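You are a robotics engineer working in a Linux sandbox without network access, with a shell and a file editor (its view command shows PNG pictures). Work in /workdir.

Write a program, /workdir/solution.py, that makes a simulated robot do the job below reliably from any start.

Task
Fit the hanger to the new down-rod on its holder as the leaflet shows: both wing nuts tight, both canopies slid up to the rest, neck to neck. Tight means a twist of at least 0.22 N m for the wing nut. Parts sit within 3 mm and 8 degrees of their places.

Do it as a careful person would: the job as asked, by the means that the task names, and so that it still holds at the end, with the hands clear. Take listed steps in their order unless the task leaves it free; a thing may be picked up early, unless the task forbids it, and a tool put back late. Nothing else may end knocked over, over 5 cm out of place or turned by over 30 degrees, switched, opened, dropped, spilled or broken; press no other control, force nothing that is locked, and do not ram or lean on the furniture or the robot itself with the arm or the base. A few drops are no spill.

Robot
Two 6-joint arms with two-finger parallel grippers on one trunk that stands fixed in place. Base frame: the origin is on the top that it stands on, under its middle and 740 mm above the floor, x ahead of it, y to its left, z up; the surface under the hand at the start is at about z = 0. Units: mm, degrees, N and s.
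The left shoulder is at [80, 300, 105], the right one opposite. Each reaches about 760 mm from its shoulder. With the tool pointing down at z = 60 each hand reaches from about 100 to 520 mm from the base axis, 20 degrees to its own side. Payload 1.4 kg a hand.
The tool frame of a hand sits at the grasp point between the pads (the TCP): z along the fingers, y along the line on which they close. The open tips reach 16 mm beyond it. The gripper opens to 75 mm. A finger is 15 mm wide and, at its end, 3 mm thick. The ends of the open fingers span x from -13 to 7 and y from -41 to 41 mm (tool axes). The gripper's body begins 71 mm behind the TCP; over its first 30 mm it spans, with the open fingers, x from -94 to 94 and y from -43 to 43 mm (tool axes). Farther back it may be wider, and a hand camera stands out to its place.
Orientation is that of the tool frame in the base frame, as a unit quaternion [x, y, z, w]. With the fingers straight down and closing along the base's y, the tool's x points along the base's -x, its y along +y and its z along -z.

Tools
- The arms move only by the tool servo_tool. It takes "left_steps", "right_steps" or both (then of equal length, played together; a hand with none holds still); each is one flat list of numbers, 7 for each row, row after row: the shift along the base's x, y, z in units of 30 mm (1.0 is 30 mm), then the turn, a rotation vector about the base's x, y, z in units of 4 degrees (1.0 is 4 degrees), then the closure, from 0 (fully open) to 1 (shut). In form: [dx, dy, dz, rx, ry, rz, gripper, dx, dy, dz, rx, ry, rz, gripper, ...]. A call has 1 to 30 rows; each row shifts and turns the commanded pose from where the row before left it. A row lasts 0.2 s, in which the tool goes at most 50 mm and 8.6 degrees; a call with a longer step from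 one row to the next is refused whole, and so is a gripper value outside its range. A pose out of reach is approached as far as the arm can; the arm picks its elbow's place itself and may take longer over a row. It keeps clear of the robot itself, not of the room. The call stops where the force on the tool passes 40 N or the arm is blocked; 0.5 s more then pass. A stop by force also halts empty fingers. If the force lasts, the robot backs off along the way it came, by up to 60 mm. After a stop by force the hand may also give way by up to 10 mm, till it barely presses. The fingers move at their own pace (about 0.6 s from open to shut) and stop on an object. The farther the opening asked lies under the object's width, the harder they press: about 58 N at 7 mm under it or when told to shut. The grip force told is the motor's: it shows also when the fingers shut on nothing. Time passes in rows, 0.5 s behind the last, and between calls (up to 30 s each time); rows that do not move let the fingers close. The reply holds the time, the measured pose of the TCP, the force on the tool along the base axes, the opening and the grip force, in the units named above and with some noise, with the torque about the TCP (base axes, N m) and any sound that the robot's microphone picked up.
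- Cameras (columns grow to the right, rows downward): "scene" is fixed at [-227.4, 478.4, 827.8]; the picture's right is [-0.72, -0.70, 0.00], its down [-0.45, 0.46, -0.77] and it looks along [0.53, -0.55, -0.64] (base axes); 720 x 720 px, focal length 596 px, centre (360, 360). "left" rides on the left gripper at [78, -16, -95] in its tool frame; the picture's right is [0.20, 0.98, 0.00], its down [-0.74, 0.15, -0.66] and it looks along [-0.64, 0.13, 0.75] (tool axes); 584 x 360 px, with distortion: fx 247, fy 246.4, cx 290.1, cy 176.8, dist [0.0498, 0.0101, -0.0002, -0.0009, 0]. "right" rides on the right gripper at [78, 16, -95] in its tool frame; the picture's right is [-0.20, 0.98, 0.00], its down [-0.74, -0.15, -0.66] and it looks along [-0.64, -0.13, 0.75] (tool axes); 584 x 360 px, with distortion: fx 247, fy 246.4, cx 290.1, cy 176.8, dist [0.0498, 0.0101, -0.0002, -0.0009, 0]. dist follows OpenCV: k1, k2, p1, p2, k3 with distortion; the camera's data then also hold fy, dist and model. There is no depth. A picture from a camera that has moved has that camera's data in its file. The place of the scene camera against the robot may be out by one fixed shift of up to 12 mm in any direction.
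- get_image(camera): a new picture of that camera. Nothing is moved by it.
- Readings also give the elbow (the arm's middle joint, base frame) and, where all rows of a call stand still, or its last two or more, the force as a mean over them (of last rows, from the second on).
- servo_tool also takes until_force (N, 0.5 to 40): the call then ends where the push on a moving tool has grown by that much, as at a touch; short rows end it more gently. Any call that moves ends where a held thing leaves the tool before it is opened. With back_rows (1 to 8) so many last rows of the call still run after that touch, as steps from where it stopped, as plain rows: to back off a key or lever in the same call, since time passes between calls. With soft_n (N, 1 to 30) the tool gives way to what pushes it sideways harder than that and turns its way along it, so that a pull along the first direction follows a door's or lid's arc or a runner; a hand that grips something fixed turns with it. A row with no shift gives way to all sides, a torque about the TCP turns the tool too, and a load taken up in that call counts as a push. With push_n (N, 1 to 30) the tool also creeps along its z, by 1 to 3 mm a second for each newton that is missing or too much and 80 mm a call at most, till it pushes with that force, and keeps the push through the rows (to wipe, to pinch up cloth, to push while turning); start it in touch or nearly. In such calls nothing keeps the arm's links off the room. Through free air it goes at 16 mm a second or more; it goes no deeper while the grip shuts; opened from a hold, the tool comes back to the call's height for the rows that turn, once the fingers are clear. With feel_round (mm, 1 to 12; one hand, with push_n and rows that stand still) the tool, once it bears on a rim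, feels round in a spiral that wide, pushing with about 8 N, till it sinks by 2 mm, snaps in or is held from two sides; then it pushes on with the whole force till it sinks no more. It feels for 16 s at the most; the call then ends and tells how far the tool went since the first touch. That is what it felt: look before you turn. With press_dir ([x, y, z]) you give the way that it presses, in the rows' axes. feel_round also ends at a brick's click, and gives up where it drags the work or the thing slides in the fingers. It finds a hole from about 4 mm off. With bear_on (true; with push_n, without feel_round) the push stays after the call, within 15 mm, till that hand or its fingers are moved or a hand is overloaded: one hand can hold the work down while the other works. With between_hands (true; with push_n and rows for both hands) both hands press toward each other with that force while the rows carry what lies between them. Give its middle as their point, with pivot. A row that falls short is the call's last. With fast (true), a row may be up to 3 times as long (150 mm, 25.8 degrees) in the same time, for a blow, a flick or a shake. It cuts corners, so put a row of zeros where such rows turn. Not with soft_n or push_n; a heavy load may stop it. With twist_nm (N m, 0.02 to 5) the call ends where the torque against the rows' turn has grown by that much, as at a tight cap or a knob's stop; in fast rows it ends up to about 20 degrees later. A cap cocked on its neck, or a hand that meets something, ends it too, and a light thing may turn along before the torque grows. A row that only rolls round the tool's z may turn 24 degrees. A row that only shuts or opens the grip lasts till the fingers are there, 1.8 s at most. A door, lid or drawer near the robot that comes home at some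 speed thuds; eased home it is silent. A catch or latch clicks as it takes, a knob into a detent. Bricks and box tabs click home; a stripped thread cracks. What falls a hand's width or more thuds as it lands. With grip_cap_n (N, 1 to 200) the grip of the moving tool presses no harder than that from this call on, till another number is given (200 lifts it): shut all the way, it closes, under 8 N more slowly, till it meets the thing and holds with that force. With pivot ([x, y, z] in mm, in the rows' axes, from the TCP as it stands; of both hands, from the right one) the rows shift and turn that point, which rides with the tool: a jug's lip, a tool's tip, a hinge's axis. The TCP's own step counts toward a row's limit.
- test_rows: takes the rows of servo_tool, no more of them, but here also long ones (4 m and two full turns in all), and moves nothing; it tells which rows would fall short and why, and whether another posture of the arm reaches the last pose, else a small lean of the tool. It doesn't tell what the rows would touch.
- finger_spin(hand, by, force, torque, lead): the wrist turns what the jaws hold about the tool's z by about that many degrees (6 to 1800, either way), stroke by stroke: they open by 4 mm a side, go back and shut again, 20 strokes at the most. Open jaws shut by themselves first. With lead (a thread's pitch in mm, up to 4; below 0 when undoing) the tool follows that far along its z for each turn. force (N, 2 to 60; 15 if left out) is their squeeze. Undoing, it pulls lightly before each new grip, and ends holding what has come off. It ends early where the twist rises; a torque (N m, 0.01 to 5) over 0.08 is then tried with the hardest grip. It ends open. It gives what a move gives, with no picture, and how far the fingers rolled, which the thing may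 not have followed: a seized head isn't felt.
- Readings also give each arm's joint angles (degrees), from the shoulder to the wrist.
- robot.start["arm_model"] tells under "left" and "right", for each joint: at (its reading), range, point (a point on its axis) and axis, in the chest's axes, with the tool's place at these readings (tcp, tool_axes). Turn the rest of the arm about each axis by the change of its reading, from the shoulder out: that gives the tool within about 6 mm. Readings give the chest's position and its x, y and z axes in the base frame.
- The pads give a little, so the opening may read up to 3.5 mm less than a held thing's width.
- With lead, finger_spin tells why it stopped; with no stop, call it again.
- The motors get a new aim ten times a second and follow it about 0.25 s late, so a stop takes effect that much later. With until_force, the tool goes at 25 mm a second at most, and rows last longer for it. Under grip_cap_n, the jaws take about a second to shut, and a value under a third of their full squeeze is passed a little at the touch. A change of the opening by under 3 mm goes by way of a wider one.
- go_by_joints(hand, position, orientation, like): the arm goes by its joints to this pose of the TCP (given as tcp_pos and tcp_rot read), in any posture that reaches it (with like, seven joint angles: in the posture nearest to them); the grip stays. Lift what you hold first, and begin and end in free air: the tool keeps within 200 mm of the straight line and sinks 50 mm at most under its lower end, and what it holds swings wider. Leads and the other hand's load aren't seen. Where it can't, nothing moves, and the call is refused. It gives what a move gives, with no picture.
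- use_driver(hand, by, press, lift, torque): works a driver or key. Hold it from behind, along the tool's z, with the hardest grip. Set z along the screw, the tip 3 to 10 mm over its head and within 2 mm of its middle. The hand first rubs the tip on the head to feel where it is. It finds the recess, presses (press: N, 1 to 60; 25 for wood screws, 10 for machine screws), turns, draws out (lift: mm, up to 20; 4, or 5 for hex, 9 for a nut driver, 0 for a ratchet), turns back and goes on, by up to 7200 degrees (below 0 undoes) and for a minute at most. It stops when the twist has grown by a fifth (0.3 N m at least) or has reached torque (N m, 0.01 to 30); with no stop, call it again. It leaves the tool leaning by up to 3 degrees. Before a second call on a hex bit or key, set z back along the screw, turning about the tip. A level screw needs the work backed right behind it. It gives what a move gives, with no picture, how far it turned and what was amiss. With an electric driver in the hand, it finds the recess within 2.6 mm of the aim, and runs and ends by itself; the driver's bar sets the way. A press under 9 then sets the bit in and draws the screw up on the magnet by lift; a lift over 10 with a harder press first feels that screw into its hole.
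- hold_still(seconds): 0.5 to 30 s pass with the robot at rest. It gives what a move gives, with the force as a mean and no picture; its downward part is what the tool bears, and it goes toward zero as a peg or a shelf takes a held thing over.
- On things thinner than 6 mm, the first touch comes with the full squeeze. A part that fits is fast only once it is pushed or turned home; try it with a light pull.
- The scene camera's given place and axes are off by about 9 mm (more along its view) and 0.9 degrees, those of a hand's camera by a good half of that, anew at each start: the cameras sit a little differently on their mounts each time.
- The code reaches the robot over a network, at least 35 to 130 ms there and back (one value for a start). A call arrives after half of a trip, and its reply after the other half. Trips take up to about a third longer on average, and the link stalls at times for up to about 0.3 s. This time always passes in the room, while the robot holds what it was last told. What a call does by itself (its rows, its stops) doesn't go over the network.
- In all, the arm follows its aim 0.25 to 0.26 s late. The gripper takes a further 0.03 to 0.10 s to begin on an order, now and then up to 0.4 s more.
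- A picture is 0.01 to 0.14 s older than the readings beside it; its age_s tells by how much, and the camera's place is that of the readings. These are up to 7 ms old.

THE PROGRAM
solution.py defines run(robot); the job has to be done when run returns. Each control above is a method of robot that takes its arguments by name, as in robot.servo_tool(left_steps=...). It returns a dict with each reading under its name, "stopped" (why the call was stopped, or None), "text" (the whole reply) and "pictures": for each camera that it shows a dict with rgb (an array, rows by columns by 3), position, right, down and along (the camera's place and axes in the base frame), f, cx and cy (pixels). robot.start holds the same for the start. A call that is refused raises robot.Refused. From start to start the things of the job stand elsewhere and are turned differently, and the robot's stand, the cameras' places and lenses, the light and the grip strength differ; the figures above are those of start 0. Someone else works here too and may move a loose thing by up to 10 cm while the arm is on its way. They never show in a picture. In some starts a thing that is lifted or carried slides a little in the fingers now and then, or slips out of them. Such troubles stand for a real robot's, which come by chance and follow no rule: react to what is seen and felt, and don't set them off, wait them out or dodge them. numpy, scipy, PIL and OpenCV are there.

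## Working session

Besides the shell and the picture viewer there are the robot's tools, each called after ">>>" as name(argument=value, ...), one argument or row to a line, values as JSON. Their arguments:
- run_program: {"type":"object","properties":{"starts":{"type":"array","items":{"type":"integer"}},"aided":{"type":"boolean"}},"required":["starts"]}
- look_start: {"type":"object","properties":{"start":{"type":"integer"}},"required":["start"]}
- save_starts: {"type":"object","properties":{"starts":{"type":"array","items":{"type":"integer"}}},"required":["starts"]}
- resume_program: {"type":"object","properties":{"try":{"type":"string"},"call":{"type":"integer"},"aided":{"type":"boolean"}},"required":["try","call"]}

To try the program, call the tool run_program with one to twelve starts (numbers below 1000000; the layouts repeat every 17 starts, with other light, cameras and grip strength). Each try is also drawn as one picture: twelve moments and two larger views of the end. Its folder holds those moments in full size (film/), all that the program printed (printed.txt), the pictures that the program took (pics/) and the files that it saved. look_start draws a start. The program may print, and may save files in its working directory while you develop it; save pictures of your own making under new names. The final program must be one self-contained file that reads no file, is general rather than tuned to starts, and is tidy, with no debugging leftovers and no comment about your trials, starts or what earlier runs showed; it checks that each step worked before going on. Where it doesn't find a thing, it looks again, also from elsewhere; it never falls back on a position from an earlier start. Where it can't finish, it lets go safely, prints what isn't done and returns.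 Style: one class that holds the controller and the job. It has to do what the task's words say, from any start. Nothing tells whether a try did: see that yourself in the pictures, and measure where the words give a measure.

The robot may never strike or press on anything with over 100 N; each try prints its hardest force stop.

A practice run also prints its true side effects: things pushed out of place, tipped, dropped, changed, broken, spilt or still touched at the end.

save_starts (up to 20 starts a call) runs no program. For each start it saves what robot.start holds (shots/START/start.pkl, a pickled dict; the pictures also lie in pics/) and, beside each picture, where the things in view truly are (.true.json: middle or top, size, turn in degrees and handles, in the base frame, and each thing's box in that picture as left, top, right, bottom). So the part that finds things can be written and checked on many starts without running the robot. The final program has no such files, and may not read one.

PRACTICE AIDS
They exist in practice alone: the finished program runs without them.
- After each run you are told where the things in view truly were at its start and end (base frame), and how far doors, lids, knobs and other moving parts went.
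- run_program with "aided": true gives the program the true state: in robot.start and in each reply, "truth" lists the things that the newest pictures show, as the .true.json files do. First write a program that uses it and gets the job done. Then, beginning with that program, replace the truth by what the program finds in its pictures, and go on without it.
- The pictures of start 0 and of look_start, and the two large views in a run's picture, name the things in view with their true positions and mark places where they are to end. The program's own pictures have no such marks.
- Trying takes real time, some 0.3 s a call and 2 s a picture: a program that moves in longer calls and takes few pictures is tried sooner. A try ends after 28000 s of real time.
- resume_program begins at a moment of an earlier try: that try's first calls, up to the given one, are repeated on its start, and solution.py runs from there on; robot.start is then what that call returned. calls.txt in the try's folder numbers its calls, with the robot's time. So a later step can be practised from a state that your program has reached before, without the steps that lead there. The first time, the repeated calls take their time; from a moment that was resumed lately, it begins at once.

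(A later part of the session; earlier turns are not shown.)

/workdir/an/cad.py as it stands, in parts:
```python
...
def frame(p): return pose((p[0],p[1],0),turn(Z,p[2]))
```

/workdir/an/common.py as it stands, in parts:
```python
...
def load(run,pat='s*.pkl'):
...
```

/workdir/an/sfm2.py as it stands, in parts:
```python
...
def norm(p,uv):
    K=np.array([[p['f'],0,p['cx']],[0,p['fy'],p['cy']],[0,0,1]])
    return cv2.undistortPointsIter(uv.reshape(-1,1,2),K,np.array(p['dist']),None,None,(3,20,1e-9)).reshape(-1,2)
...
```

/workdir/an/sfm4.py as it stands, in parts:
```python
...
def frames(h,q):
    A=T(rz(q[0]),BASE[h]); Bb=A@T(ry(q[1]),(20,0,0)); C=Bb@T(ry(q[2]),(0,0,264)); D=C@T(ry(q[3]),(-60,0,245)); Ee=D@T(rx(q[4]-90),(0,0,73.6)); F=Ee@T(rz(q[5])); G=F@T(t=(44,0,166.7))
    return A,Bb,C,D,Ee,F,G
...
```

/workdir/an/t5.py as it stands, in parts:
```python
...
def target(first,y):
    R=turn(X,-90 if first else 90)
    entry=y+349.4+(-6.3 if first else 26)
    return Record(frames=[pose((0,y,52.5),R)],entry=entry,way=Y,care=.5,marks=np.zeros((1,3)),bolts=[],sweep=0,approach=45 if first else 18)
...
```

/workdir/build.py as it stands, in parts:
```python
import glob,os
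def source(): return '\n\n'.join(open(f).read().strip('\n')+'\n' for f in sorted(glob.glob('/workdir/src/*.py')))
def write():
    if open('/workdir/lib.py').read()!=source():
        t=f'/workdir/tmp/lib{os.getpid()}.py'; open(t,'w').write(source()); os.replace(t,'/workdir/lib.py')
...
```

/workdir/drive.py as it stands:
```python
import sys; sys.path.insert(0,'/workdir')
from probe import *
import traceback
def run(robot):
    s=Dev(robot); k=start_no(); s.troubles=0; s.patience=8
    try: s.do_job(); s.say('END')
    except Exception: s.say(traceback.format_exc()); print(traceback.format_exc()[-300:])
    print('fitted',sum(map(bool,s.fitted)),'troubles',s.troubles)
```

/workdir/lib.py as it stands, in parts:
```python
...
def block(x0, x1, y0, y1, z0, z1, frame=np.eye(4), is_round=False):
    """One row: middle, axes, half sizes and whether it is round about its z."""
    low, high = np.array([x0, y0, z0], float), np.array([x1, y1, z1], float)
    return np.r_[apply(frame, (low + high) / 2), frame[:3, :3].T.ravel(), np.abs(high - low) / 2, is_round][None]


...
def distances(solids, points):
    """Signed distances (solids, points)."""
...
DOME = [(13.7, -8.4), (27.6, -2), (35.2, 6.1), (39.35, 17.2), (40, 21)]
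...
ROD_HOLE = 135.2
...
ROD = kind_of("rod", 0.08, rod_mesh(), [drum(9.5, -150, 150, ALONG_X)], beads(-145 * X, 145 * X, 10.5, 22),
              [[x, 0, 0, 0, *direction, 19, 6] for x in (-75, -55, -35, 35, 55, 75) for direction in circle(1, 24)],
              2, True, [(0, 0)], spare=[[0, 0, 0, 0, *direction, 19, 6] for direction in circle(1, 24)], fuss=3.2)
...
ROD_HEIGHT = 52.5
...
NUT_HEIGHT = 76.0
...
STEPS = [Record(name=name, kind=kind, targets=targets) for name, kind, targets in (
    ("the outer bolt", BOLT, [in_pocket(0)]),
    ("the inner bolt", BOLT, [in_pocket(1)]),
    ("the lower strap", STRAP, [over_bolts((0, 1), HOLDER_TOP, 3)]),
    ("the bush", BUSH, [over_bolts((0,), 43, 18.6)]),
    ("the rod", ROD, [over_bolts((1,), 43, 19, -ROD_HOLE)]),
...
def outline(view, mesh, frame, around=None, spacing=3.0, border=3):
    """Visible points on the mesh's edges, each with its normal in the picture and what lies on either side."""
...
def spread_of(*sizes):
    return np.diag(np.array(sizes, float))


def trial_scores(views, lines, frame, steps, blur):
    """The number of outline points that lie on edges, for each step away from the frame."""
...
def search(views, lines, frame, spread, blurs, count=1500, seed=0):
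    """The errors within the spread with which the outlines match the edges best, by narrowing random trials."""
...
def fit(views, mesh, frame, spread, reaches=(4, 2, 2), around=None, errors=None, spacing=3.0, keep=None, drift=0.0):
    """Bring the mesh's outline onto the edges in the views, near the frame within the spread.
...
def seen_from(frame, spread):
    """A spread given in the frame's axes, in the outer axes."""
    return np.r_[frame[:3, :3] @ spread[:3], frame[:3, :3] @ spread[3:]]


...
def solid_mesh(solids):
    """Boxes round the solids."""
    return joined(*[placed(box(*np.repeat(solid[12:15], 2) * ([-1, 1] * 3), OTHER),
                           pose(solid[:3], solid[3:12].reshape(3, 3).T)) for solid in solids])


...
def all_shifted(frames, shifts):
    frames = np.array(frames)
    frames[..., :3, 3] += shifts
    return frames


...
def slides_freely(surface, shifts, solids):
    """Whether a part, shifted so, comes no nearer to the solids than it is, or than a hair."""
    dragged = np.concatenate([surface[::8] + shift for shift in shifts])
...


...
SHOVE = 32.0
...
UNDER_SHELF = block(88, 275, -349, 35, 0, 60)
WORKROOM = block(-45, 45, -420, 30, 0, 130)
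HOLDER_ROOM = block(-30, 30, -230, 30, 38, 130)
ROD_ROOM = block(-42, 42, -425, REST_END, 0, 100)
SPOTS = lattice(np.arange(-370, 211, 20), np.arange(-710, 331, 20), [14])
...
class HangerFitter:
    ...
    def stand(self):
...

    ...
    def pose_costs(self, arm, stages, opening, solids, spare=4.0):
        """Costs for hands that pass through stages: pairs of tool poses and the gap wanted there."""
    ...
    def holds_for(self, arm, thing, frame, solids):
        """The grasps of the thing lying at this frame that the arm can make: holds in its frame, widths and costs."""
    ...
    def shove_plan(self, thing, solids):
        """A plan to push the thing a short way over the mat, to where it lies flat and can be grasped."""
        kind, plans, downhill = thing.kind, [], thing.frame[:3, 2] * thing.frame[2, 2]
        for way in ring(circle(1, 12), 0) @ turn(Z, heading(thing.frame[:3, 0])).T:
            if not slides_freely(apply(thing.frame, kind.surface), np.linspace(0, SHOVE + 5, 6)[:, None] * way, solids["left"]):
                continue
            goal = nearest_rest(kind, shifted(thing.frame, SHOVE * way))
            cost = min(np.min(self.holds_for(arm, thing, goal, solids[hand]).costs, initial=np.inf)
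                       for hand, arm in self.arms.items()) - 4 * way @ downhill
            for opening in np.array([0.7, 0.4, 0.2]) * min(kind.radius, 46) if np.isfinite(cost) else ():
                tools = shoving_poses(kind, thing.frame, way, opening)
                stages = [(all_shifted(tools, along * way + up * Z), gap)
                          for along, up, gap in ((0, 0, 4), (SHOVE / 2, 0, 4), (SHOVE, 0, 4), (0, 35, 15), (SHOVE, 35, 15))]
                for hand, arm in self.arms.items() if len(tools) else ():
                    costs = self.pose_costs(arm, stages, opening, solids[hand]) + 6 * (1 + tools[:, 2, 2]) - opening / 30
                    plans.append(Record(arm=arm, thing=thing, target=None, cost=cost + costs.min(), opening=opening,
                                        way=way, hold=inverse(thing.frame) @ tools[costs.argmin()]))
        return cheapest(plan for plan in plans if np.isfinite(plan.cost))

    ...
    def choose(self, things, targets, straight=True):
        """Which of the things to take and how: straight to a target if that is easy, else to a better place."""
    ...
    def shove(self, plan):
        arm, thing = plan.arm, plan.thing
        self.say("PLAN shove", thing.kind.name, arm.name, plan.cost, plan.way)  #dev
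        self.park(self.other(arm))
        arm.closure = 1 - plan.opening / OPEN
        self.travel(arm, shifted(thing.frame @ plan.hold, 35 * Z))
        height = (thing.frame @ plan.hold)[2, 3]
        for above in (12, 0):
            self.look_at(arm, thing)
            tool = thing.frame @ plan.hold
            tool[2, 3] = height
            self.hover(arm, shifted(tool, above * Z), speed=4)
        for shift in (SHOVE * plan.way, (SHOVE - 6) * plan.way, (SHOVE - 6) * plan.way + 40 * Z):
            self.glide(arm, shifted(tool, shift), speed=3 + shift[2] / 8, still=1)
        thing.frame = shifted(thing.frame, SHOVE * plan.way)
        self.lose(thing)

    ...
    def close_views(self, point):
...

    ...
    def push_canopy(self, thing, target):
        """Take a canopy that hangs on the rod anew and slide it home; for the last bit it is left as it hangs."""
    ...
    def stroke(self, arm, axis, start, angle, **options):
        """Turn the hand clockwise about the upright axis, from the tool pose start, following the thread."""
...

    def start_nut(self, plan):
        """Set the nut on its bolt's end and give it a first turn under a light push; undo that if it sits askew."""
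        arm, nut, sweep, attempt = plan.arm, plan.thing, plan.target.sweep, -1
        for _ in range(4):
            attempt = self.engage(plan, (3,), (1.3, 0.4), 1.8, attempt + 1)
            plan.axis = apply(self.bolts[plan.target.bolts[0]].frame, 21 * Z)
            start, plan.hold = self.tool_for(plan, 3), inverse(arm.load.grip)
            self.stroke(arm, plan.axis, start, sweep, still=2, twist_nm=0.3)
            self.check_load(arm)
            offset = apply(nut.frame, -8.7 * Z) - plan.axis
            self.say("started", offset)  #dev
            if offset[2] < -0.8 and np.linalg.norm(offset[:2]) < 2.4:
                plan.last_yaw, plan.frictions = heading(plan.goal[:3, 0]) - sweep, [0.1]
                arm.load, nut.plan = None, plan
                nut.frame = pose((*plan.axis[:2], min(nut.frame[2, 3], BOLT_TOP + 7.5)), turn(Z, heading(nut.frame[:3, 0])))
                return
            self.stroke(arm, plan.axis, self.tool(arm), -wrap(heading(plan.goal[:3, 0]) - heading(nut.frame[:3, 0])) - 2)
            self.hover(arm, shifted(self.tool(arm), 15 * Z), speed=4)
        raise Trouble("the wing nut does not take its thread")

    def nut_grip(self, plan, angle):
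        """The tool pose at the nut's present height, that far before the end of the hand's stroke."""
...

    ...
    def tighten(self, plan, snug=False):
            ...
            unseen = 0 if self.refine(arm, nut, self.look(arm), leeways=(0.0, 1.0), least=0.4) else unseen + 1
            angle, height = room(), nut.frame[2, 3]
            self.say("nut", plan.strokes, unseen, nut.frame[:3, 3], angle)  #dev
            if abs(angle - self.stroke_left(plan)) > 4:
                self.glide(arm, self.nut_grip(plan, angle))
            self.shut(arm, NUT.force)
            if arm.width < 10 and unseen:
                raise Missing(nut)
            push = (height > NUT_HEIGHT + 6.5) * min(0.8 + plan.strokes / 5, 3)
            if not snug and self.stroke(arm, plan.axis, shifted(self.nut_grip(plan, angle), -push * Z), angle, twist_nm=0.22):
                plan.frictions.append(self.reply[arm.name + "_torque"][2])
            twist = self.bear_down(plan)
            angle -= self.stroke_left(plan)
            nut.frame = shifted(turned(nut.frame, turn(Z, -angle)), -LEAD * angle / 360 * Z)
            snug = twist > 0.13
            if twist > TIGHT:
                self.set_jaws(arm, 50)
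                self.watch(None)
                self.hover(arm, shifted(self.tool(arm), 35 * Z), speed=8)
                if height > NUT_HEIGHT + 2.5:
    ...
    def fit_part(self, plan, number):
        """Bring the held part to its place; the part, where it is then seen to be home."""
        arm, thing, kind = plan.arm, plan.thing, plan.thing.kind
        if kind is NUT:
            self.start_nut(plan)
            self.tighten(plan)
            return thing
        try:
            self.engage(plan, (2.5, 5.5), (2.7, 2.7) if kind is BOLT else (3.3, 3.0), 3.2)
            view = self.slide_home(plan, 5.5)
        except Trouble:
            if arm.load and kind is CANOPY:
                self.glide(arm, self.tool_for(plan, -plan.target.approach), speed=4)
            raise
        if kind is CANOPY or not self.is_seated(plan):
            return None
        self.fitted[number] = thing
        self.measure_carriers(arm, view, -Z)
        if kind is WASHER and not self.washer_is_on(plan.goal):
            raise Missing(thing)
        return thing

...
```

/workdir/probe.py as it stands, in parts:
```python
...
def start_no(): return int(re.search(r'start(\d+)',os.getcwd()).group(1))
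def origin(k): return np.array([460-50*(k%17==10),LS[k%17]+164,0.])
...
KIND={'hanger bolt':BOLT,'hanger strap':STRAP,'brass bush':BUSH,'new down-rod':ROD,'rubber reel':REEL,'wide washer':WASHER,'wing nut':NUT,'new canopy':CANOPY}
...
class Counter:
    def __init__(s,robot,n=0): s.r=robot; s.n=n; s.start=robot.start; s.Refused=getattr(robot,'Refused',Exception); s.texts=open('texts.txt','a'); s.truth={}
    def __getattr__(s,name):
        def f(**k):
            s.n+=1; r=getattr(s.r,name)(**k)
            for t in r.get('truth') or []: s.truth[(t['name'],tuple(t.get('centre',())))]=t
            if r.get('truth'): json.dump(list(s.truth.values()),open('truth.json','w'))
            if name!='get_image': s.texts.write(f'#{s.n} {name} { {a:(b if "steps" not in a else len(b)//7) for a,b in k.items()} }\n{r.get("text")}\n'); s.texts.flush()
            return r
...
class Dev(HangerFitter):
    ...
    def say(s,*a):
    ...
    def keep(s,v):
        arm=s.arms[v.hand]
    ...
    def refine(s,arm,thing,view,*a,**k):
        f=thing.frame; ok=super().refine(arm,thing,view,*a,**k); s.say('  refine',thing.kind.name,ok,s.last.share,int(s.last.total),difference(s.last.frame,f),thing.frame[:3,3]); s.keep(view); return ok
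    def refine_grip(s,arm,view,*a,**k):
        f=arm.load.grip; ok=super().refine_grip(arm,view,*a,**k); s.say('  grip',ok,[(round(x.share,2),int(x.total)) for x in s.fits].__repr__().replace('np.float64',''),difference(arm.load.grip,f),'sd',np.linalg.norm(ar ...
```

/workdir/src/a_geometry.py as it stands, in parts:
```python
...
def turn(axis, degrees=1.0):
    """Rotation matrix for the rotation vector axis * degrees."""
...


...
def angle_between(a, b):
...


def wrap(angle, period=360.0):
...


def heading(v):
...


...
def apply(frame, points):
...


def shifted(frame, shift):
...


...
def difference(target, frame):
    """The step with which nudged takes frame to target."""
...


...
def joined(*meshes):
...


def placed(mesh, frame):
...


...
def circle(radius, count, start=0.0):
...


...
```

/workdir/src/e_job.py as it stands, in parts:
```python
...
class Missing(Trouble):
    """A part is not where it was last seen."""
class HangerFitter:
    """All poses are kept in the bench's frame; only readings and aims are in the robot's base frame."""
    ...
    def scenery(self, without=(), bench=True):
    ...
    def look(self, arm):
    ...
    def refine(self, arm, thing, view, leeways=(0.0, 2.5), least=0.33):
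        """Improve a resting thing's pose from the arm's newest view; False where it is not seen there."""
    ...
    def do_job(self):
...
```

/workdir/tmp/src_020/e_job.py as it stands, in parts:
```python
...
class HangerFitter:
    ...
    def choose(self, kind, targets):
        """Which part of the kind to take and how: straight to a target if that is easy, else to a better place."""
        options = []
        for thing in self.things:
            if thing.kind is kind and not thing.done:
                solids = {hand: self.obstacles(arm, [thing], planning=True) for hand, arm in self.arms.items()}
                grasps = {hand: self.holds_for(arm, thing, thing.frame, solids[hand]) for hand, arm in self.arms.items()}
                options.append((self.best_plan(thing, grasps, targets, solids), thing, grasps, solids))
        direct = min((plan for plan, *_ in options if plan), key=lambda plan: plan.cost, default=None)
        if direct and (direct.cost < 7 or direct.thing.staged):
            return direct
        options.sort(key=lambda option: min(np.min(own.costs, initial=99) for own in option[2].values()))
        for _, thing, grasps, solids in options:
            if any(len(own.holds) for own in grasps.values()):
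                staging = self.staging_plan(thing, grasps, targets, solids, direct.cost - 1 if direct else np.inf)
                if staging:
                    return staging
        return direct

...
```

```bash
cd /workdir; cat src/c_w_finding.py
```

```text
# --------------------------------------------------------------------------
# Finding loose parts by their colours
# --------------------------------------------------------------------------

MAT_MESH = box(-470, 262, -755, 375, -1, 0, MAT)


def solid_mesh(solids):
    """Boxes round the solids."""
    return joined(*[placed(box(*np.repeat(solid[12:15], 2) * ([-1, 1] * 3), OTHER),
                           pose(solid[:3], solid[3:12].reshape(3, 3).T)) for solid in solids])


def flat_view(view):
    """The view without its lens's distortion."""
    lens = Record(**{**vars(view.lens), "warp": np.zeros(5)})
    rays = np.dstack([(np.dstack(np.meshgrid(*map(np.arange, lens.size))) + 0.5 - lens.centre) / lens.focal,
                      np.ones(lens.size[::-1])])
    pixels = to_pixels(view.lens, 10 * rays)
    hidden = sample(view.hidden, pixels, cv2.INTER_NEAREST) | ~in_frame(view.lens, pixels, 0)
    return Record(rgb=sample(view.plain, pixels), lens=lens, camera=view.camera, hidden=hidden, screens=view.screens)


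def paint(image, view, mesh):
    """Paint the materials of the mesh's faces into a view without distortion."""
    local = placed(mesh, inverse(view.camera))
    front = (np.einsum("ij,ij->i", local.normals, local.quads[:, 0]) < 0) & (local.quads[..., 2].max(1) > 10)
    for quad, material in zip(local.quads[front], local.materials[front]):
        if quad[:, 2].min() < 10:
            quad = np.linspace(quad, np.roll(quad, -1, 0), 200, axis=1).reshape(-1, 3)
            quad = quad[quad[:, 2] > 10]
        if len(quad):
            cv2.fillConvexPoly(image, np.round(to_pixels(view.lens, quad) * 8).astype(np.int32), int(material), shift=3)
    return image


def log_colours(rgb):
    """For each pixel its redness, blueness and brightness, as logarithms."""
    logs = np.log(cv2.GaussianBlur(rgb.astype(np.float32), (0, 0), 0.8) + 6)
    return cv2.transform(logs, np.array([[1, -1, 0], [0, -1, 1], [0.3, 0.6, 0.1]]))


# For each material its redness, blueness and brightness: the ends of their range, and their scatter. Brightness counts
# against the mat nearby, and so does the mat's own colour; OTHER is the blend at an edge between mat and wood.
SHADES = {MAT: [(-0.02, -0.01, 0.05), (0.02, 0.01, -0.25), (0.03, 0.025, 0.2)],
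          WOOD: [(0.09, -0.15, 0), (0.31, -0.46, 0), (0.05, 0.06, 0.7)],
          OTHER: [(-0.2, -0.13, 0), (0.24, -0.31, 0), (0.05, 0.06, 0.7)],
          STEEL: [(0, 0, -0.3), (0, 0, 0.8), (0.055, 0.05, 0.25)],
          BRASS: [(0.05, -0.43, 0), (0.25, -1.45, -0.3), (0.09, 0.09, 0.7)],
          RUBBER: [(0, 0, -0.5), (0, 0, -2), (0.055, 0.05, 0.2)],
          BROWN: [(0.18, -0.1, -0.3), (0.55, -0.5, -1.1), (0.05, 0.06, 0.45)]}
PART_MATERIALS = (STEEL, BRASS, RUBBER, BROWN)
CELL = 2.5
LEVELS = np.array([1.5, 6, 11, 17, 25, 35, 47])


def likeness(colours, material):
    start, end, scatter = np.array(SHADES[material], np.float32)
    along, offset = (end - start) / scatter, (colours - start) / scatter
    offset -= np.clip(offset @ along / (along @ along), 0, 1)[..., None] * along
    return 1 / (1 + np.einsum("...i,...i", offset, offset) / 4) ** 3


def material_chances(view):
    """For a view without distortion: how surely each pixel shows each part material, and where that can be told."""
    labels = np.full(view.hidden.shape, OTHER, np.uint8)
    for mesh in (MAT_MESH, BENCH_MESH):
        paint(labels, view, mesh)
    labels[(paint(view.hidden * OTHER, view, view.screens) > 0)] = OTHER
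    near = {label: cv2.dilate(np.uint8(labels == label), np.ones((7, 7))) for label in (MAT, WOOD, OTHER)}
    mat, colours = (labels == MAT) & (near[WOOD] + near[OTHER] == 0), log_colours(view.rgb)
    if mat.sum() < 1500:
        return None
    paled = np.interp(colours[mat, 2], (4.7, 5.2, 5.5), (1, 0.75, 0.2))
    colours[..., :2] -= np.median(colours[mat, :2] - np.outer(paled, (-0.21, -0.14)), 0)
    weight = np.float32(mat * (0.02 + (colours[..., 0] < -0.04) * (colours[..., 1] > -0.3)))
    sums = cv2.resize(np.dstack([colours * weight[..., None], weight]), None, fx=1 / 8, fy=1 / 8, interpolation=cv2.INTER_AREA)
    sums = cv2.GaussianBlur(sums, (0, 0), 2) + 0.01 * cv2.GaussianBlur(sums, (0, 0), 10)
    nearby = cv2.resize(sums[..., :3] / (sums[..., 3:] + 1e-20), view.lens.size)
    usual = 0.03 + 2 * near[MAT] * likeness(colours - nearby, MAT)
    colours[..., 2] -= nearby[..., 2]
    usual += near[WOOD] * (2 * likeness(colours, WOOD) + near[MAT] * likeness(colours, OTHER))
    chances = np.dstack([likeness(colours, material) for material in PART_MATERIALS])
    return chances / (chances + usual[..., None]), 1 - near[OTHER]


def ground_under(points):
    """The height of the mat or the wood under each point (x, y)."""
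    solids = WOODEN_SOLIDS[WOODEN_SOLIDS[:, 11] > 0.99]
    inside = (np.abs(points[:, None, :2] - solids[:, :2]) < solids[:, 12:14]).all(2)
    return (inside * (solids[:, 2] + solids[:, 14])).max(1)


def colour_map(views, spots):
    """For a grid of cells around the spots and for levels above the ground, how surely the views show each material."""
    axes = [np.arange(low - 15, high + 15, CELL) for low, high in zip(spots.min(0)[:2], spots.max(0)[:2])]
    cells = lattice(*axes)
    cells = np.c_[cells, ground_under(cells)].astype(np.float32)
    sums, weights = np.zeros((len(cells), len(LEVELS), 4), np.float32), np.full((len(cells), len(LEVELS)), 0.25)
    walls = WOODEN_SOLIDS[(WOODEN_SOLIDS[:, 14] > 19) & (WOODEN_SOLIDS[:, 15] == 0)]
    for view in map(flat_view, views):
        found, eye = material_chances(view), view.camera[:3, 3]
        ranges = np.linalg.norm(cells - eye, axis=1)
        own = np.flatnonzero((ranges < 480) & ((cells - eye) @ view.camera[:3, 2] > 60))
        own = own[in_frame(view.lens, project(view, cells[own]), -20)]
        own = own[~screened(walls, eye[None], cells[own] + 12 * Z)[0]]
        for part in np.array_split(own, len(own) // 30000 + 1) if found and len(own) else ():
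            pixels = project(view, cells[part, None] + LEVELS[:, None] * Z)
            weight = in_frame(view.lens, pixels, 1) * sample(found[1], pixels, cv2.INTER_NEAREST)
            weight = weight * np.minimum((280 / ranges[part, None]) ** 3, 1.5)
            sums[part] += sample(found[0], pixels) * weight[..., None]
            weights[part] += weight
    shape = tuple(map(len, axes))
    return Record(cells=cells.reshape(*shape, 3), free=np.ones(shape, bool),
                  chances=np.float32(sums / weights[..., None]).reshape(*shape, len(LEVELS), 4))


def filled(chances, margin, points):
    """For each cell, the mean of the padded chances (levels, rows, columns) at these points from it."""
    rows, columns = np.array(chances.shape[1:]) - 2 * margin
    steps = zip(np.abs(points[:, 2:] - LEVELS).argmin(1), *(np.round(points[:, :2].T / CELL).astype(int) + margin))
    return sum(chances[level, i:i + rows, j:j + columns] for level, i, j in steps) / len(points)


def proposals(stock, kind):
    """The places where the colour map fills a part of this kind but not its surroundings, with the likeliest poses."""
    margin, chance = int(kind.radius / CELL) + 7, np.random.default_rng(0)
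    chances = stock.chances[..., PART_MATERIALS.index(kind.mesh.materials[0])].transpose(2, 0, 1)
    chances = np.pad(chances, ((0, 0), (margin, margin), (margin, margin)))
    frames, scores, rests = [], [], []
    for number, rest in enumerate(kind.rests):
        inside = apply(rest, surface_points(kind.mesh, 70))
        around = apply(rest, surface_points(kind.mesh, 2000)) + ring(circle(10, 2000), 0)
        around = around[distances(moved(kind.solids, rest), around).min(0) > 6]
        around = around[chance.integers(len(around), size=70)]
        period = 360 / kind.turns if abs(rest[2, 2]) > 0.99 else 360
        for yaw in np.linspace(0, period, max(int(period * kind.radius / 450), 1), endpoint=False):
            spin = pose(rotation=turn(Z, yaw))
            scores.append(filled(chances, margin, apply(spin, inside)) - filled(chances, margin, apply(spin, around)))
            frames.append(spin @ rest)
            rests.append(number)
    scores, rests = np.array(scores), np.array(rests)
    best = scores.max(0) * stock.free
    while best.max() > 0.04:
        peak = np.unravel_index(best.argmax(), best.shape)
        apart = np.linalg.norm(stock.cells[..., :2] - stock.cells[peak][:2], axis=2)
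        local, cells = scores[:, apart < 12], stock.cells[apart < 12]
        order = np.argsort(-local.max(1))
        picks = [k for number in range(len(kind.rests)) for k in order[rests[order] == number][:3 if number else 1]]
        yield Record(score=best[peak], frames=[shifted(frames[k], cells[local[k].argmax()]) for k in picks],
                     scores=local.max(1)[picks])
        best *= stock.free & (apart > 12 + kind.radius / 3)


def cross_out(stock, thing):
    """Take the room of a known thing out of the search."""
    cells = stock.cells.reshape(-1, 3)
    near = np.flatnonzero(np.linalg.norm(cells - thing.frame[:3, 3], axis=1) < thing.kind.radius + 30)
    for height in range(2, 90, 6):
        gaps = distances(moved(thing.kind.solids, thing.frame), cells[near] * [1, 1, 0] + height * Z).min(0)
        stock.free.flat[near[gaps < 3]] = False


def views_on(views, kind, frame, around, count=3):
    """The views that show most of a part at this pose, the nearest first."""
    merits = []
    for view in views:
        local = apply(inverse(view.camera), frame[:3, 3])
        near = local[2] > 40 and np.linalg.norm(local) < 520 and in_frame(view.lens, to_pixels(view.lens, local), -20)
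        line = outline(view, kind.mesh, frame, around) if near else None
        merits.append(0 if line is None else len(line.points) * (local[2] / np.linalg.norm(local)) / np.linalg.norm(local))
    return [views[k] for k in np.argsort(merits)[::-1][:count] if merits[k] > 0.3 * max(merits)]


def identify(views, kind, proposal, around):
    """The best fit of the part's edges near the proposed poses, resting flat or leaning on something."""
    views, fits = views_on(views, kind, proposal.frames[0], around, 3 + int(kind.radius / 45)), []
    shift, yaw = 2.2 + kind.corners.max(0) / 12, min(8, 300 / kind.radius)
    tries = [(frame, False, 0.85 if number else 1.0) for number, frame in enumerate(proposal.frames)
             if proposal.scores[number] > 0.6 * proposal.score]
    balls = apply(proposal.frames[0], kind.balls[:, :3]) + 0.5 * Z
    if (distances(WOODEN_SOLIDS, balls) < kind.balls[:, 3] + 4).any():
        tries += [(shifted(proposal.frames[0], lift * Z), True, 0.8) for lift in (0, 5)]
    for frame, leaning, trust in tries if views else ():
        if leaning:
            spread = seen_from(frame, spread_of(*shift[:2], 4, 18, min(14, 350 / kind.radius), yaw))
            frame, spread = locate(views, kind, frame, spread, around, 1).frame, spread / 3
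        else:
            spread = np.c_[seen_from(frame, spread_of(*shift, 0, 0, 0))[:, :3] * [[1], [1], [0.15], [1], [1], [1]],
                           spread_of(0, 0, 0, 0.5, 0.5, yaw / trust ** 4)[:, 3:]]
        fits.append(locate(views, kind, frame, spread, around, 1))
        fits[-1].leaning, fits[-1].merit = leaning, trust * fits[-1].support * fits[-1].share
        if fits[-1].share > 0.8:
            break
    return max(fits, key=lambda found: found.merit, default=None)


def any_way_up(views, kind, place, around):
    """The best fit of a part that has fallen or rolled, and may lie in any attitude near this place."""
    steps, tries = lattice(*[np.arange(-8, 8.1, 2)] * 2, (-2, 1, 4), *[[0]] * 3), []
    for rotation in Rotation.random(max(900 // len(kind.symmetries), 60), random_state=0).as_matrix():
        corners = kind.corners[::3] @ rotation.T + place * [1, 1, 0]
        frame = pose((*place[:2], (ground_under(corners) - corners[:, 2]).max()), rotation)
        lines = [outline(view, kind.mesh, frame, spacing=4) for view in views]
        scores = trial_scores(views, lines, frame, steps, 1.5) / np.sqrt(sum(len(line.points) for line in lines if line) + 1)
        tries.append((scores.max(), shifted(frame, steps[scores.argmax(), :3])))
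    fits = [locate(views, kind, frame, spread_of(2, 2, 2, 12, 12, 12), around, 1)
            for _, frame in sorted(tries, key=lambda entry: -entry[0])[:10]]
    best = max(fits, key=lambda found: found.support * found.share)
    best = locate(views, kind, best.frame, spread_of(1, 1, 1, 4, 4, 4), around, 1)
    best.leaning = True
    return best


def find_holes(views, frame, around):
    """Fit the rod in close views of its ends: its sides first, then how far along and round them its dark holes lie."""
    frame = fit(views, ROD.mesh, frame, seen_from(frame, spread_of(0.1, 2, 2, 0.1, 1, 1)), (6, 4, 2), around, drift=1).frame
    trials = np.array([frame @ pose(shift * X, turn(X, roll)) for shift in range(-36, 37) for roll in range(-90, 90, 5)])
    patch = np.r_[circle(2.2, 8), circle(6.2, 8)]
    patch, scores = np.c_[patch, np.sqrt(9.35 ** 2 - patch[:, 1] ** 2)], 0
    for view in views:
        red = np.log(cv2.GaussianBlur(view.rgb[..., 0].astype(np.float32), (0, 0), 1) + 10)
        for end, side in lattice((-1, 1), (-1, 1)):
            points = carried(trials, patch * [1, 1, side] + end * ROD_HOLE * X)
            pixels = project(view, points)
            facing = (unit(view.camera[:3, 3] - points[:, 0]) * side * trials[:, :3, 2]).sum(1)
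            seen = (in_frame(view.lens, pixels) & (sample(view.hidden, pixels, cv2.INTER_NEAREST) == 0)).all(1)
            inside, rim = np.sort(sample(red, pixels).reshape(-1, 2, 8)).transpose(1, 0, 2)
            scores = scores + seen * np.clip(3 * facing - 1, 0, 1) * np.clip(rim[:, 1] - inside[:, 4], -0.1, 0.7)
    frame = trials[scores.argmax()]
    found = fit(views, ROD.mesh, frame, seen_from(frame, spread_of(1, 1, 1, 4, 0.3, 0.3)), (2, 2), around, drift=1)
    found.leaning = True
    return found


def find_flats(views, frame, around, drift=0.0):
    """The bolt's frame, turned about its shank to where its head's six corners are."""
    spread, yaws = seen_from(frame, spread_of(0.7, 0.7, 0.3, 0.3, 0.3, 0.1)), np.arange(0, 60, 10)
    shares = [fit(views, BOLT.mesh, frame @ pose(rotation=turn(Z, yaw)), spread, (2, 2), around, spacing=1,
                  keep=lambda line: line.points[:, 2] < -16, drift=drift).share for yaw in yaws]
    return frame @ pose(rotation=turn(Z, heading(shares @ circle(1, len(yaws))) / 6))
```

```bash
cd /workdir; python setm.py <<'E'
#del rays_of
    def look_at(self, arm, thing):
        """Look at a part that the hand is closing in on; it is missing where it should show and does not."""
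        view = self.look(arm)
        if not self.refine(arm, thing, view):
            line = outline(view, thing.kind.mesh, thing.frame, self.scenery([thing]), spacing=2)
            if line and len(line.points) > 15:
                self.misses.append((thing.kind, thing.frame[:3, 3]))
                raise Missing(thing)
        return view
E
sed -i '/^DOWN = /d' src/a_geometry.py
cat > reorder.py <<'E'
import ast,sys
p='/workdir/src/e_job.py'; s=open(p).read(); L=s.split('\n')
cls=[n for n in ast.parse(s).body if isinstance(n,ast.ClassDef) and n.name=='HangerFitter'][0]
M={m.name:'\n'.join(L[min([m.lineno]+[d.lineno for d in m.decorator_list])-1:m.end_lineno]) for m in cls.body if isinstance(m,ast.FunctionDef)}
first=min(m.lineno for m in cls.body if isinstance(m,ast.FunctionDef))-1
order='''__init__ bolts rod is_fitted
:where the arms truly are
reading_in note note_pose root joint_errors posture tool picture find_mount camera_slopes unsureness absorb place_camera scenery look carry_along calibrate
:moving
send follow trim other stand obstacles balls travel park glide hover back_off set_jaws shut
:choosing poses and plans
reach_costs pose_costs can_reach lookouts effort holds_for awkward_holds_for sight_costs plan best_plan free_spots staging_plan rescue_plan shove_plan options choose last_resorts is_in_the_way
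:looking over the bench
find_stand sights best_lookout look_from try_look anchor survey views_of close_views lacking add_part take_stock find_parts lose
:seeing parts closely
watch refine look_at refine_grip may_hold check_load measure_carriers check_bolts washer_is_on
:picking up and putting down
grasp lift_clear pick_up let_go put_down lay_aside shove move free_hand
:fitting parts
lined_up tool_for shortfalls progress is_seated can_seat peck engage slide_home hang_canopy push_canopy
:the wing nuts
stroke start_nut nut_grip stroke_left bear_down tighten retighten
:the job
fit_part advance look_over_holder inspect work get_ready finish do_job'''
out=[]; used=set()
for line in order.split('\n'):
    if line[0]==':': out.append(f'    # ---- {line[1:]} ----')
    else:
        for n in line.split(): out.append(M[n]); used.add(n)
assert used==set(M),set(M)-used
open(p,'w').write('\n'.join(L[:first])+'\n'+'\n\n'.join(out)+'\n'+'\n'.join(L[cls.end_lineno:]))
E
python reorder.py; cat >> src/e_job.py <<'E'


def run(robot):
    HangerFitter(robot).do_job()
E
python - <<'E'
p='/workdir/src/a_geometry.py'; s=open(p).read()
s='''"""Fit the hanger to the new down-rod on its holder, as the leaflet shows.

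The bench and the parts are known as meshes, whose edges are fitted to the pictures. Fits of the bench correct each
arm's readings; fits of a part give its pose where it lies and where it is held. The leaflet's steps are taken in their
order, each checked by sight, and the wing nuts by the twist at the wrist.
"""
'''+s
open(p,'w').write(s)
E
cat > final.py <<'E'
import build,re
s='\n'.join(l for l in build.source().split('\n') if not l.rstrip().endswith('#dev'))
assert '#dev' not in s
compile(s,'final','exec'); open('/workdir/final_solution.py','w').write(s)
E
python build.py; python final.py; python chk.py final_solution.py | tail -7; awk 'length>120{print FILENAME":"FNR": "length}' src/*.py | wc -l; tail -12 final_solution.py
```

```text
unused local trouble in try_look
unused local thing in pick_up
unused globals {'on_thread', 'run'}
self? set()
unused methods {'__init__'}
rec? {'grasps.values', 'found.append'}
long lines [1059, 2007, 2025, 2046, 2394, 2707, 2827]
35
    def do_job(self):
        try:
            self.get_ready()
            self.work()
        except Trouble as trouble:
            print("Stopped:", trouble)
        finally:
            self.finish()


def run(robot):
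    HangerFitter(robot).do_job()
```

```bash
cd /workdir; awk 'length>120 && !/#dev$/{print FILENAME":"FNR":"$0}' src/*.py
```

```text
src/b_models.py:36:        start, end = (((places - solid[:3]) @ solid[3:12].reshape(3, 3).T).astype(np.float32) for places in (eyes, points))
src/b_models.py:209:                           *[(radius - 1.6, z + 1) for radius, z in DOME[:0:-1]], (10.4, -6.9), (10.4, -26), (13.7, -26)])
src/b_models.py:238:        necks = [(pinching((0, 0, z), side * Y, -X, tilt, depth), 27.0, (30, 39)) for z, depth in ((-21.5, 7), (-18, 4))]
src/b_models.py:249:    return [[0, 0, z, *direction, 0, width, depth] for z in heights for direction in circle(1, count) for depth in depths]
src/b_models.py:370:    return target_of([frame], mouth - ROD_END, [(0, mouth, ROD_HEIGHT)], way=Y, approach=45 if rim_first else 18, care=0.5)
src/c_vision.py:328:        errors = search([view], [line], frame, spread, blurs, int(min(250 * loose, 1500)), seed) if loose > 1.2 else None
src/c_w_finding.py:77:    sums = cv2.resize(np.dstack([colours * weight[..., None], weight]), None, fx=1 / 8, fy=1 / 8, interpolation=cv2.INTER_AREA)
src/c_w_finding.py:171:        merits.append(0 if line is None else len(line.points) * (local[2] / np.linalg.norm(local)) / np.linalg.norm(local))
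src/c_w_finding.py:205:        scores = trial_scores(views, lines, frame, steps, 1.5) / np.sqrt(sum(len(line.points) for line in lines if line) + 1)
src/c_w_finding.py:217:    frame = fit(views, ROD.mesh, frame, seen_from(frame, spread_of(0.1, 2, 2, 0.1, 1, 1)), (6, 4, 2), around, drift=1).frame
src/c_w_finding.py:218:    trials = np.array([frame @ pose(shift * X, turn(X, roll)) for shift in range(-36, 37) for roll in range(-90, 90, 5)])
src/d_planning.py:42:                           block(-80, 45, -60, 60, -40, 110, frames[3]), block(-100, 105, -65, 65, -200, TIP, frames[6])])
src/e_job.py:461:        """The same for the best few grasps in any attitude, with a wider opening and so much to spare around the hand."""
src/e_job.py:492:        goals = np.concatenate([frame @ kind.symmetries[:None if target.any_way_round else 1] for frame in target.frames])
src/e_job.py:577:            if not slides_freely(apply(thing.frame, kind.surface), np.linspace(0, SHOVE + 5, 6)[:, None] * way, solids["left"]):
src/e_job.py:585:                          for along, up, gap in ((0, 0, 4), (SHOVE / 2, 0, 4), (SHOVE, 0, 4), (0, 35, 15), (SHOVE, 35, 15))]
src/e_job.py:587:                    costs = self.pose_costs(arm, stages, opening, solids[hand]) + 6 * (1 + tools[:, 2, 2]) - opening / 30
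src/e_job.py:595:            yield thing, {hand: self.holds_for(arm, thing, thing.frame, solids[hand]) for hand, arm in self.arms.items()}, solids
src/e_job.py:616:                grasps = {hand: self.awkward_holds_for(arm, thing, solids[hand], wider, spare) for hand, arm in self.arms.items()}
src/e_job.py:674:        view.screens = joined(solid_mesh(solids), *[placed(thing.kind.mesh, thing.frame) for thing in self.fitted if thing])
src/e_job.py:786:                        close = [view for end in (-X, X) for view in self.close_views(apply(found.frame, ROD_HOLE * end))]
src/e_job.py:799:        """Search till all parts are known: first around the place where one was lost, last also where one was missed."""
src/e_job.py:936:        """Close in on the plan's part by sight and take hold of it; False where it lies too differently for the plan."""
src/e_job.py:972:        """Grasp the plan's part and lift it, right off the bolts if it is stuck on them; False where a new plan is needed."""
src/e_job.py:1112:        return depth > plan.target.entry - 2.6 and off < 3.2 and angle_between(plan.thing.frame[:3, 2], plan.goal[:3, 2]) < 8
src/e_job.py:1171:        """Carry the load on from this depth in stages, easing back and trying anew where it sticks, and let go of it."""
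src/e_job.py:1247:                nut.frame = pose((*plan.axis[:2], min(nut.frame[2, 3], BOLT_TOP + 7.5)), turn(Z, heading(nut.frame[:3, 0])))
src/e_job.py:1249:            self.stroke(arm, plan.axis, self.tool(arm), -wrap(heading(plan.goal[:3, 0]) - heading(nut.frame[:3, 0])) - 2)
src/e_job.py:1297:            if not snug and self.stroke(arm, plan.axis, shifted(self.nut_grip(plan, angle), -push * Z), angle, twist_nm=0.22):
src/e_job.py:1358:            plan = self.choose([in_the_way], next(step.targets for step in STEPS if step.kind is in_the_way.kind), False)
src/e_job.py:1368:        """After a part was lost near the holder: see whether it fell into its place, and whether the bolts still stand."""
src/e_job.py:1419:                if self.last_seen is not None and distances(WORKROOM, self.last_seen[None])[0, 0] < 10 < self.last_seen[2] - 25:
```

```bash
cd /workdir; cp -r src src_024pre; python - <<'E'
import glob
F={p:open(p).read() for p in glob.glob('/workdir/src/*.py')}
def rep(a,b):
    hits=[p for p in F if a in F[p]]; assert len(hits)==1 and F[hits[0]].count(a)==1,(a,hits)
    F[hits[0]]=F[hits[0]].replace(a,b)
rep("""        start, end = (((places - solid[:3]) @ solid[3:12].reshape(3, 3).T).astype(np.float32) for places in (eyes, points))
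""","""        axes = solid[3:12].reshape(3, 3).T
        start, end = (((places - solid[:3]) @ axes).astype(np.float32) for places in (eyes, points))
""")
rep("for radius, z in DOME[:0:-1]], (10.4, -6.9), (10.4, -26), (13.7, -26)])","for radius, z in DOME[:0:-1]],\n                           (10.4, -6.9), (10.4, -26), (13.7, -26)])")
rep("27.0, (30, 39)) for z, depth in","27.0, (30, 39))\n                 for z, depth in")
rep("width, depth] for z in heights for direction in circle(1, count) for depth in depths]","width, depth]\n            for z in heights for direction in circle(1, count) for depth in depths]")
rep("[(0, mouth, ROD_HEIGHT)], way=Y, approach","[(0, mouth, ROD_HEIGHT)], way=Y,\n                     approach")
rep("        errors = search([view], [line], frame, spread, blurs, int(min(250 * loose, 1500)), seed) if loose > 1.2 else None\n",
    "        count = int(min(250 * loose, 1500))\n        errors = search([view], [line], frame, spread, blurs, count, seed) if loose > 1.2 else None\n")
rep("    sums = cv2.resize(np.dstack([colours * weight[..., None], weight]), None, fx=1 / 8, fy=1 / 8, interpolation=cv2.INTER_AREA)\n",
    "    sums = np.dstack([colours * weight[..., None], weight])\n    sums = cv2.resize(sums, None, fx=1 / 8, fy=1 / 8, interpolation=cv2.INTER_AREA)\n")
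rep("len(line.points) * (local[2] / np.linalg.norm(local)) / np.linalg.norm(local))","len(line.points) * local[2] / (local @ local))")
rep("        scores = trial_scores(views, lines, frame, steps, 1.5) / np.sqrt(sum(len(line.points) for line in lines if line) + 1)\n",
    "        count = sum(len(line.points) for line in lines if line)\n        scores = trial_scores(views, lines, frame, steps, 1.5) / np.sqrt(count + 1)\n")
rep("    frame = fit(views, ROD.mesh, frame, seen_from(frame, spread_of(0.1, 2, 2, 0.1, 1, 1)), (6, 4, 2), around, drift=1).frame\n",
    "    sideways = seen_from(frame, spread_of(0.1, 2, 2, 0.1, 1, 1))\n    frame = fit(views, ROD.mesh, frame, sideways, (6, 4, 2), around, drift=1).frame\n")
rep("turn(X, roll)) for shift in range(-36, 37) for roll in range(-90, 90, 5)])","turn(X, roll))\n                       for shift in range(-36, 37) for roll in range(-90, 90, 5)])")
rep("block(-80, 45, -60, 60, -40, 110, frames[3]), block(-100","block(-80, 45, -60, 60, -40, 110, frames[3]),\n                           block(-100")
rep("The same for the best few grasps in any attitude, with a wider opening and so much to spare around the hand.","The same for the best few grasps in any attitude, with a wider opening and so much room to spare.")
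rep("        goals = np.concatenate([frame @ kind.symmetries[:None if target.any_way_round else 1] for frame in target.frames])\n",
    "        symmetries = kind.symmetries if target.any_way_round else kind.symmetries[:1]\n        goals = np.concatenate([frame @ symmetries for frame in target.frames])\n")
rep("            if not slides_freely(apply(thing.frame, kind.surface), np.linspace(0, SHOVE + 5, 6)[:, None] * way, solids[\"left\"]):\n",
    "            shifts = np.linspace(0, SHOVE + 5, 6)[:, None] * way\n            if not slides_freely(apply(thing.frame, kind.surface), shifts, solids[\"left\"]):\n")
rep("""                stages = [(all_shifted(tools, along * way + up * Z), gap)
                          for along, up, gap in ((0, 0, 4), (SHOVE / 2, 0, 4), (SHOVE, 0, 4), (0, 35, 15), (SHOVE, 35, 15))]
""","""                stages = [(all_shifted(tools, along * way), 4) for along in (0, SHOVE / 2, SHOVE)]
                stages += [(all_shifted(tools, along * way + 35 * Z), 15) for along in (0, SHOVE)]
""")
rep("                    costs = self.pose_costs(arm, stages, opening, solids[hand]) + 6 * (1 + tools[:, 2, 2]) - opening / 30\n",
    "                    costs = self.pose_costs(arm, stages, opening, solids[hand])\n                    costs += 6 * (1 + tools[:, 2, 2]) - opening / 30\n")
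rep("            yield thing, {hand: self.holds_for(arm, thing, thing.frame, solids[hand]) for hand, arm in self.arms.items()}, solids\n",
    "            grasps = {hand: self.holds_for(arm, thing, thing.frame, solids[hand]) for hand, arm in self.arms.items()}\n            yield thing, grasps, solids\n")
rep("solids[hand], wider, spare) for hand, arm in self.arms.items()}","solids[hand], wider, spare)\n                          for hand, arm in self.arms.items()}")
rep("        view.screens = joined(solid_mesh(solids), *[placed(thing.kind.mesh, thing.frame) for thing in self.fitted if thing])\n",
    "        fitted = [placed(thing.kind.mesh, thing.frame) for thing in self.fitted if thing]\n        view.screens = joined(solid_mesh(solids), *fitted)\n")
rep("                        close = [view for end in (-X, X) for view in self.close_views(apply(found.frame, ROD_HOLE * end))]\n",
    "                        holes = apply(found.frame, ROD_HOLE * np.array([-X, X]))\n                        close = [view for hole in holes for view in self.close_views(hole)]\n")
rep("Search till all parts are known: first around the place where one was lost, last also where one was missed.","Search till all parts are known: first around where one was lost, last also where one was missed.")
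rep("Close in on the plan's part by sight and take hold of it; False where it lies too differently for the plan.","Close in on the plan's part by sight and take hold of it; False where it does not lie as planned.")
rep("Grasp the plan's part and lift it, right off the bolts if it is stuck on them; False where a new plan is needed.","Grasp the plan's part and lift it clear; False where a new plan is needed.")
rep("        return depth > plan.target.entry - 2.6 and off < 3.2 and angle_between(plan.thing.frame[:3, 2], plan.goal[:3, 2]) < 8\n",
    "        lean = angle_between(plan.thing.frame[:3, 2], plan.goal[:3, 2])\n        return depth > plan.target.entry - 2.6 and off < 3.2 and lean < 8\n")
rep("Carry the load on from this depth in stages, easing back and trying anew where it sticks, and let go of it.","Carry the load on from this depth in stages, easing back and trying anew where it sticks; then let go.")
rep("""            offset = apply(nut.frame, -8.7 * Z) - plan.axis
""","""            offset, yaw = apply(nut.frame, -8.7 * Z) - plan.axis, heading(nut.frame[:3, 0])
""")
rep("BOLT_TOP + 7.5)), turn(Z, heading(nut.frame[:3, 0])))","BOLT_TOP + 7.5)), turn(Z, yaw))")
rep("-wrap(heading(plan.goal[:3, 0]) - heading(nut.frame[:3, 0])) - 2)","-wrap(heading(plan.goal[:3, 0]) - yaw) - 2)")
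rep("""            push = (height > NUT_HEIGHT + 6.5) * min(0.8 + plan.strokes / 5, 3)
            if not snug and self.stroke(arm, plan.axis, shifted(self.nut_grip(plan, angle), -push * Z), angle, twist_nm=0.22):
""","""            push = (height > NUT_HEIGHT + 6.5) * min(0.8 + plan.strokes / 5, 3)
            start = shifted(self.nut_grip(plan, angle), -push * Z)
            if not snug and self.stroke(arm, plan.axis, start, angle, twist_nm=0.22):
""")
rep("""            plan = self.choose([in_the_way], next(step.targets for step in STEPS if step.kind is in_the_way.kind), False)
""","""            later = next(step.targets for step in STEPS if step.kind is in_the_way.kind)
            plan = self.choose([in_the_way], later, straight=False)
""")
rep("After a part was lost near the holder: see whether it fell into its place, and whether the bolts still stand.","After a part was lost at the holder: see whether it fell into place, and whether the bolts still stand.")
rep("                if self.last_seen is not None and distances(WORKROOM, self.last_seen[None])[0, 0] < 10 < self.last_seen[2] - 25:\n",
    "                if self.last_seen is not None and distances(WORKROOM, self.last_seen[None])[0, 0] < 0:\n")
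rep("WORKROOM = block(-45, 45, -420, 30, 0, 130)\n","WORKROOM = block(-45, 45, -420, 30, 0, 130)\nOVER_WORK = block(-55, 55, -430, 40, 35, 140)\n")
rep("distances(WORKROOM, self.last_seen[None])[0, 0] < 0:","distances(OVER_WORK, self.last_seen[None])[0, 0] < 0:")
rep("""        arm, thing = plan.arm, plan.thing
        self.say("PLAN", thing.kind.name,""","""        arm = plan.arm
        self.say("PLAN", plan.thing.kind.name,""")
rep("""        except Trouble as trouble:
            self.say("no look", trouble)  #dev
""","""        except Trouble:
            self.say("no look", __import__("sys").exc_info()[1])  #dev
""")
for p,s in F.items(): open(p,'w').write(s)
E
python build.py; python final.py; python chk.py final_solution.py | tail -7; sed -n '/^def apply/,/^def shifted/p' src/a_geometry.py
python - <<'E'
p='/workdir/probe.py'; s=open(p).read()
s=s.replace("            if r.get('truth'): json.dump","            if r.get('truth'): s.now=r['truth']\n            if r.get('truth'): json.dump")
s=s.replace("s.texts=open('texts.txt','a'); s.truth={}","s.texts=open('texts.txt','a'); s.truth={}; s.now=[]")
s=s.replace("difference(s.last.frame,f),thing.frame[:3,3]); s.keep(view); return ok","difference(s.last.frame,f),thing.frame[:3,3],*s.true_of(thing)); s.keep(view); return ok")
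s=s.replace("np.linalg.norm(arm.load.spread,axis=1)); s.keep(view)","np.linalg.norm(arm.load.spread,axis=1),*s.true_of(arm.load.thing)); s.keep(view)")
s+='''    def true_of(s,thing):
        c=[np.array(t['centre'])-origin(start_no()) for t in s.robot.now if KIND.get(t['name']) is thing.kind and 'centre' in t]
        if not c: return []
        c=min(c,key=lambda c:np.linalg.norm(c-thing.frame[:3,3])); return ['T(%d %d %d)'%tuple(c),'E(%.1f %.1f %.1f)'%tuple(thing.frame[:3,3]-c)]
    def inspect(s):
        super().inspect()
        if getattr(s,'test_push',0) and all(s.fitted):
            s.test_push=0; s.say('TESTPUSH'); s.push_canopy(s.fitted[-1],STEPS[-1].targets[0]); super().inspect()
'''
open(p,'w').write(s)
E
sed -i 's/s.patience=8/s.patience=10; s.test_push=k%2/' drive.py; cp drive.py solution.py; python -c "import solution"
```

```text
unused local symmetries in plan
unused local rest in rescue_plan
unused globals {'run', 'on_thread'}
self? set()
unused methods {'__init__'}
rec? {'found.append', 'grasps.values'}
long lines []
def apply(frame, points):
    return np.asarray(points, float) @ frame[:3, :3].T + frame[:3, 3]


def shifted(frame, shift):
```

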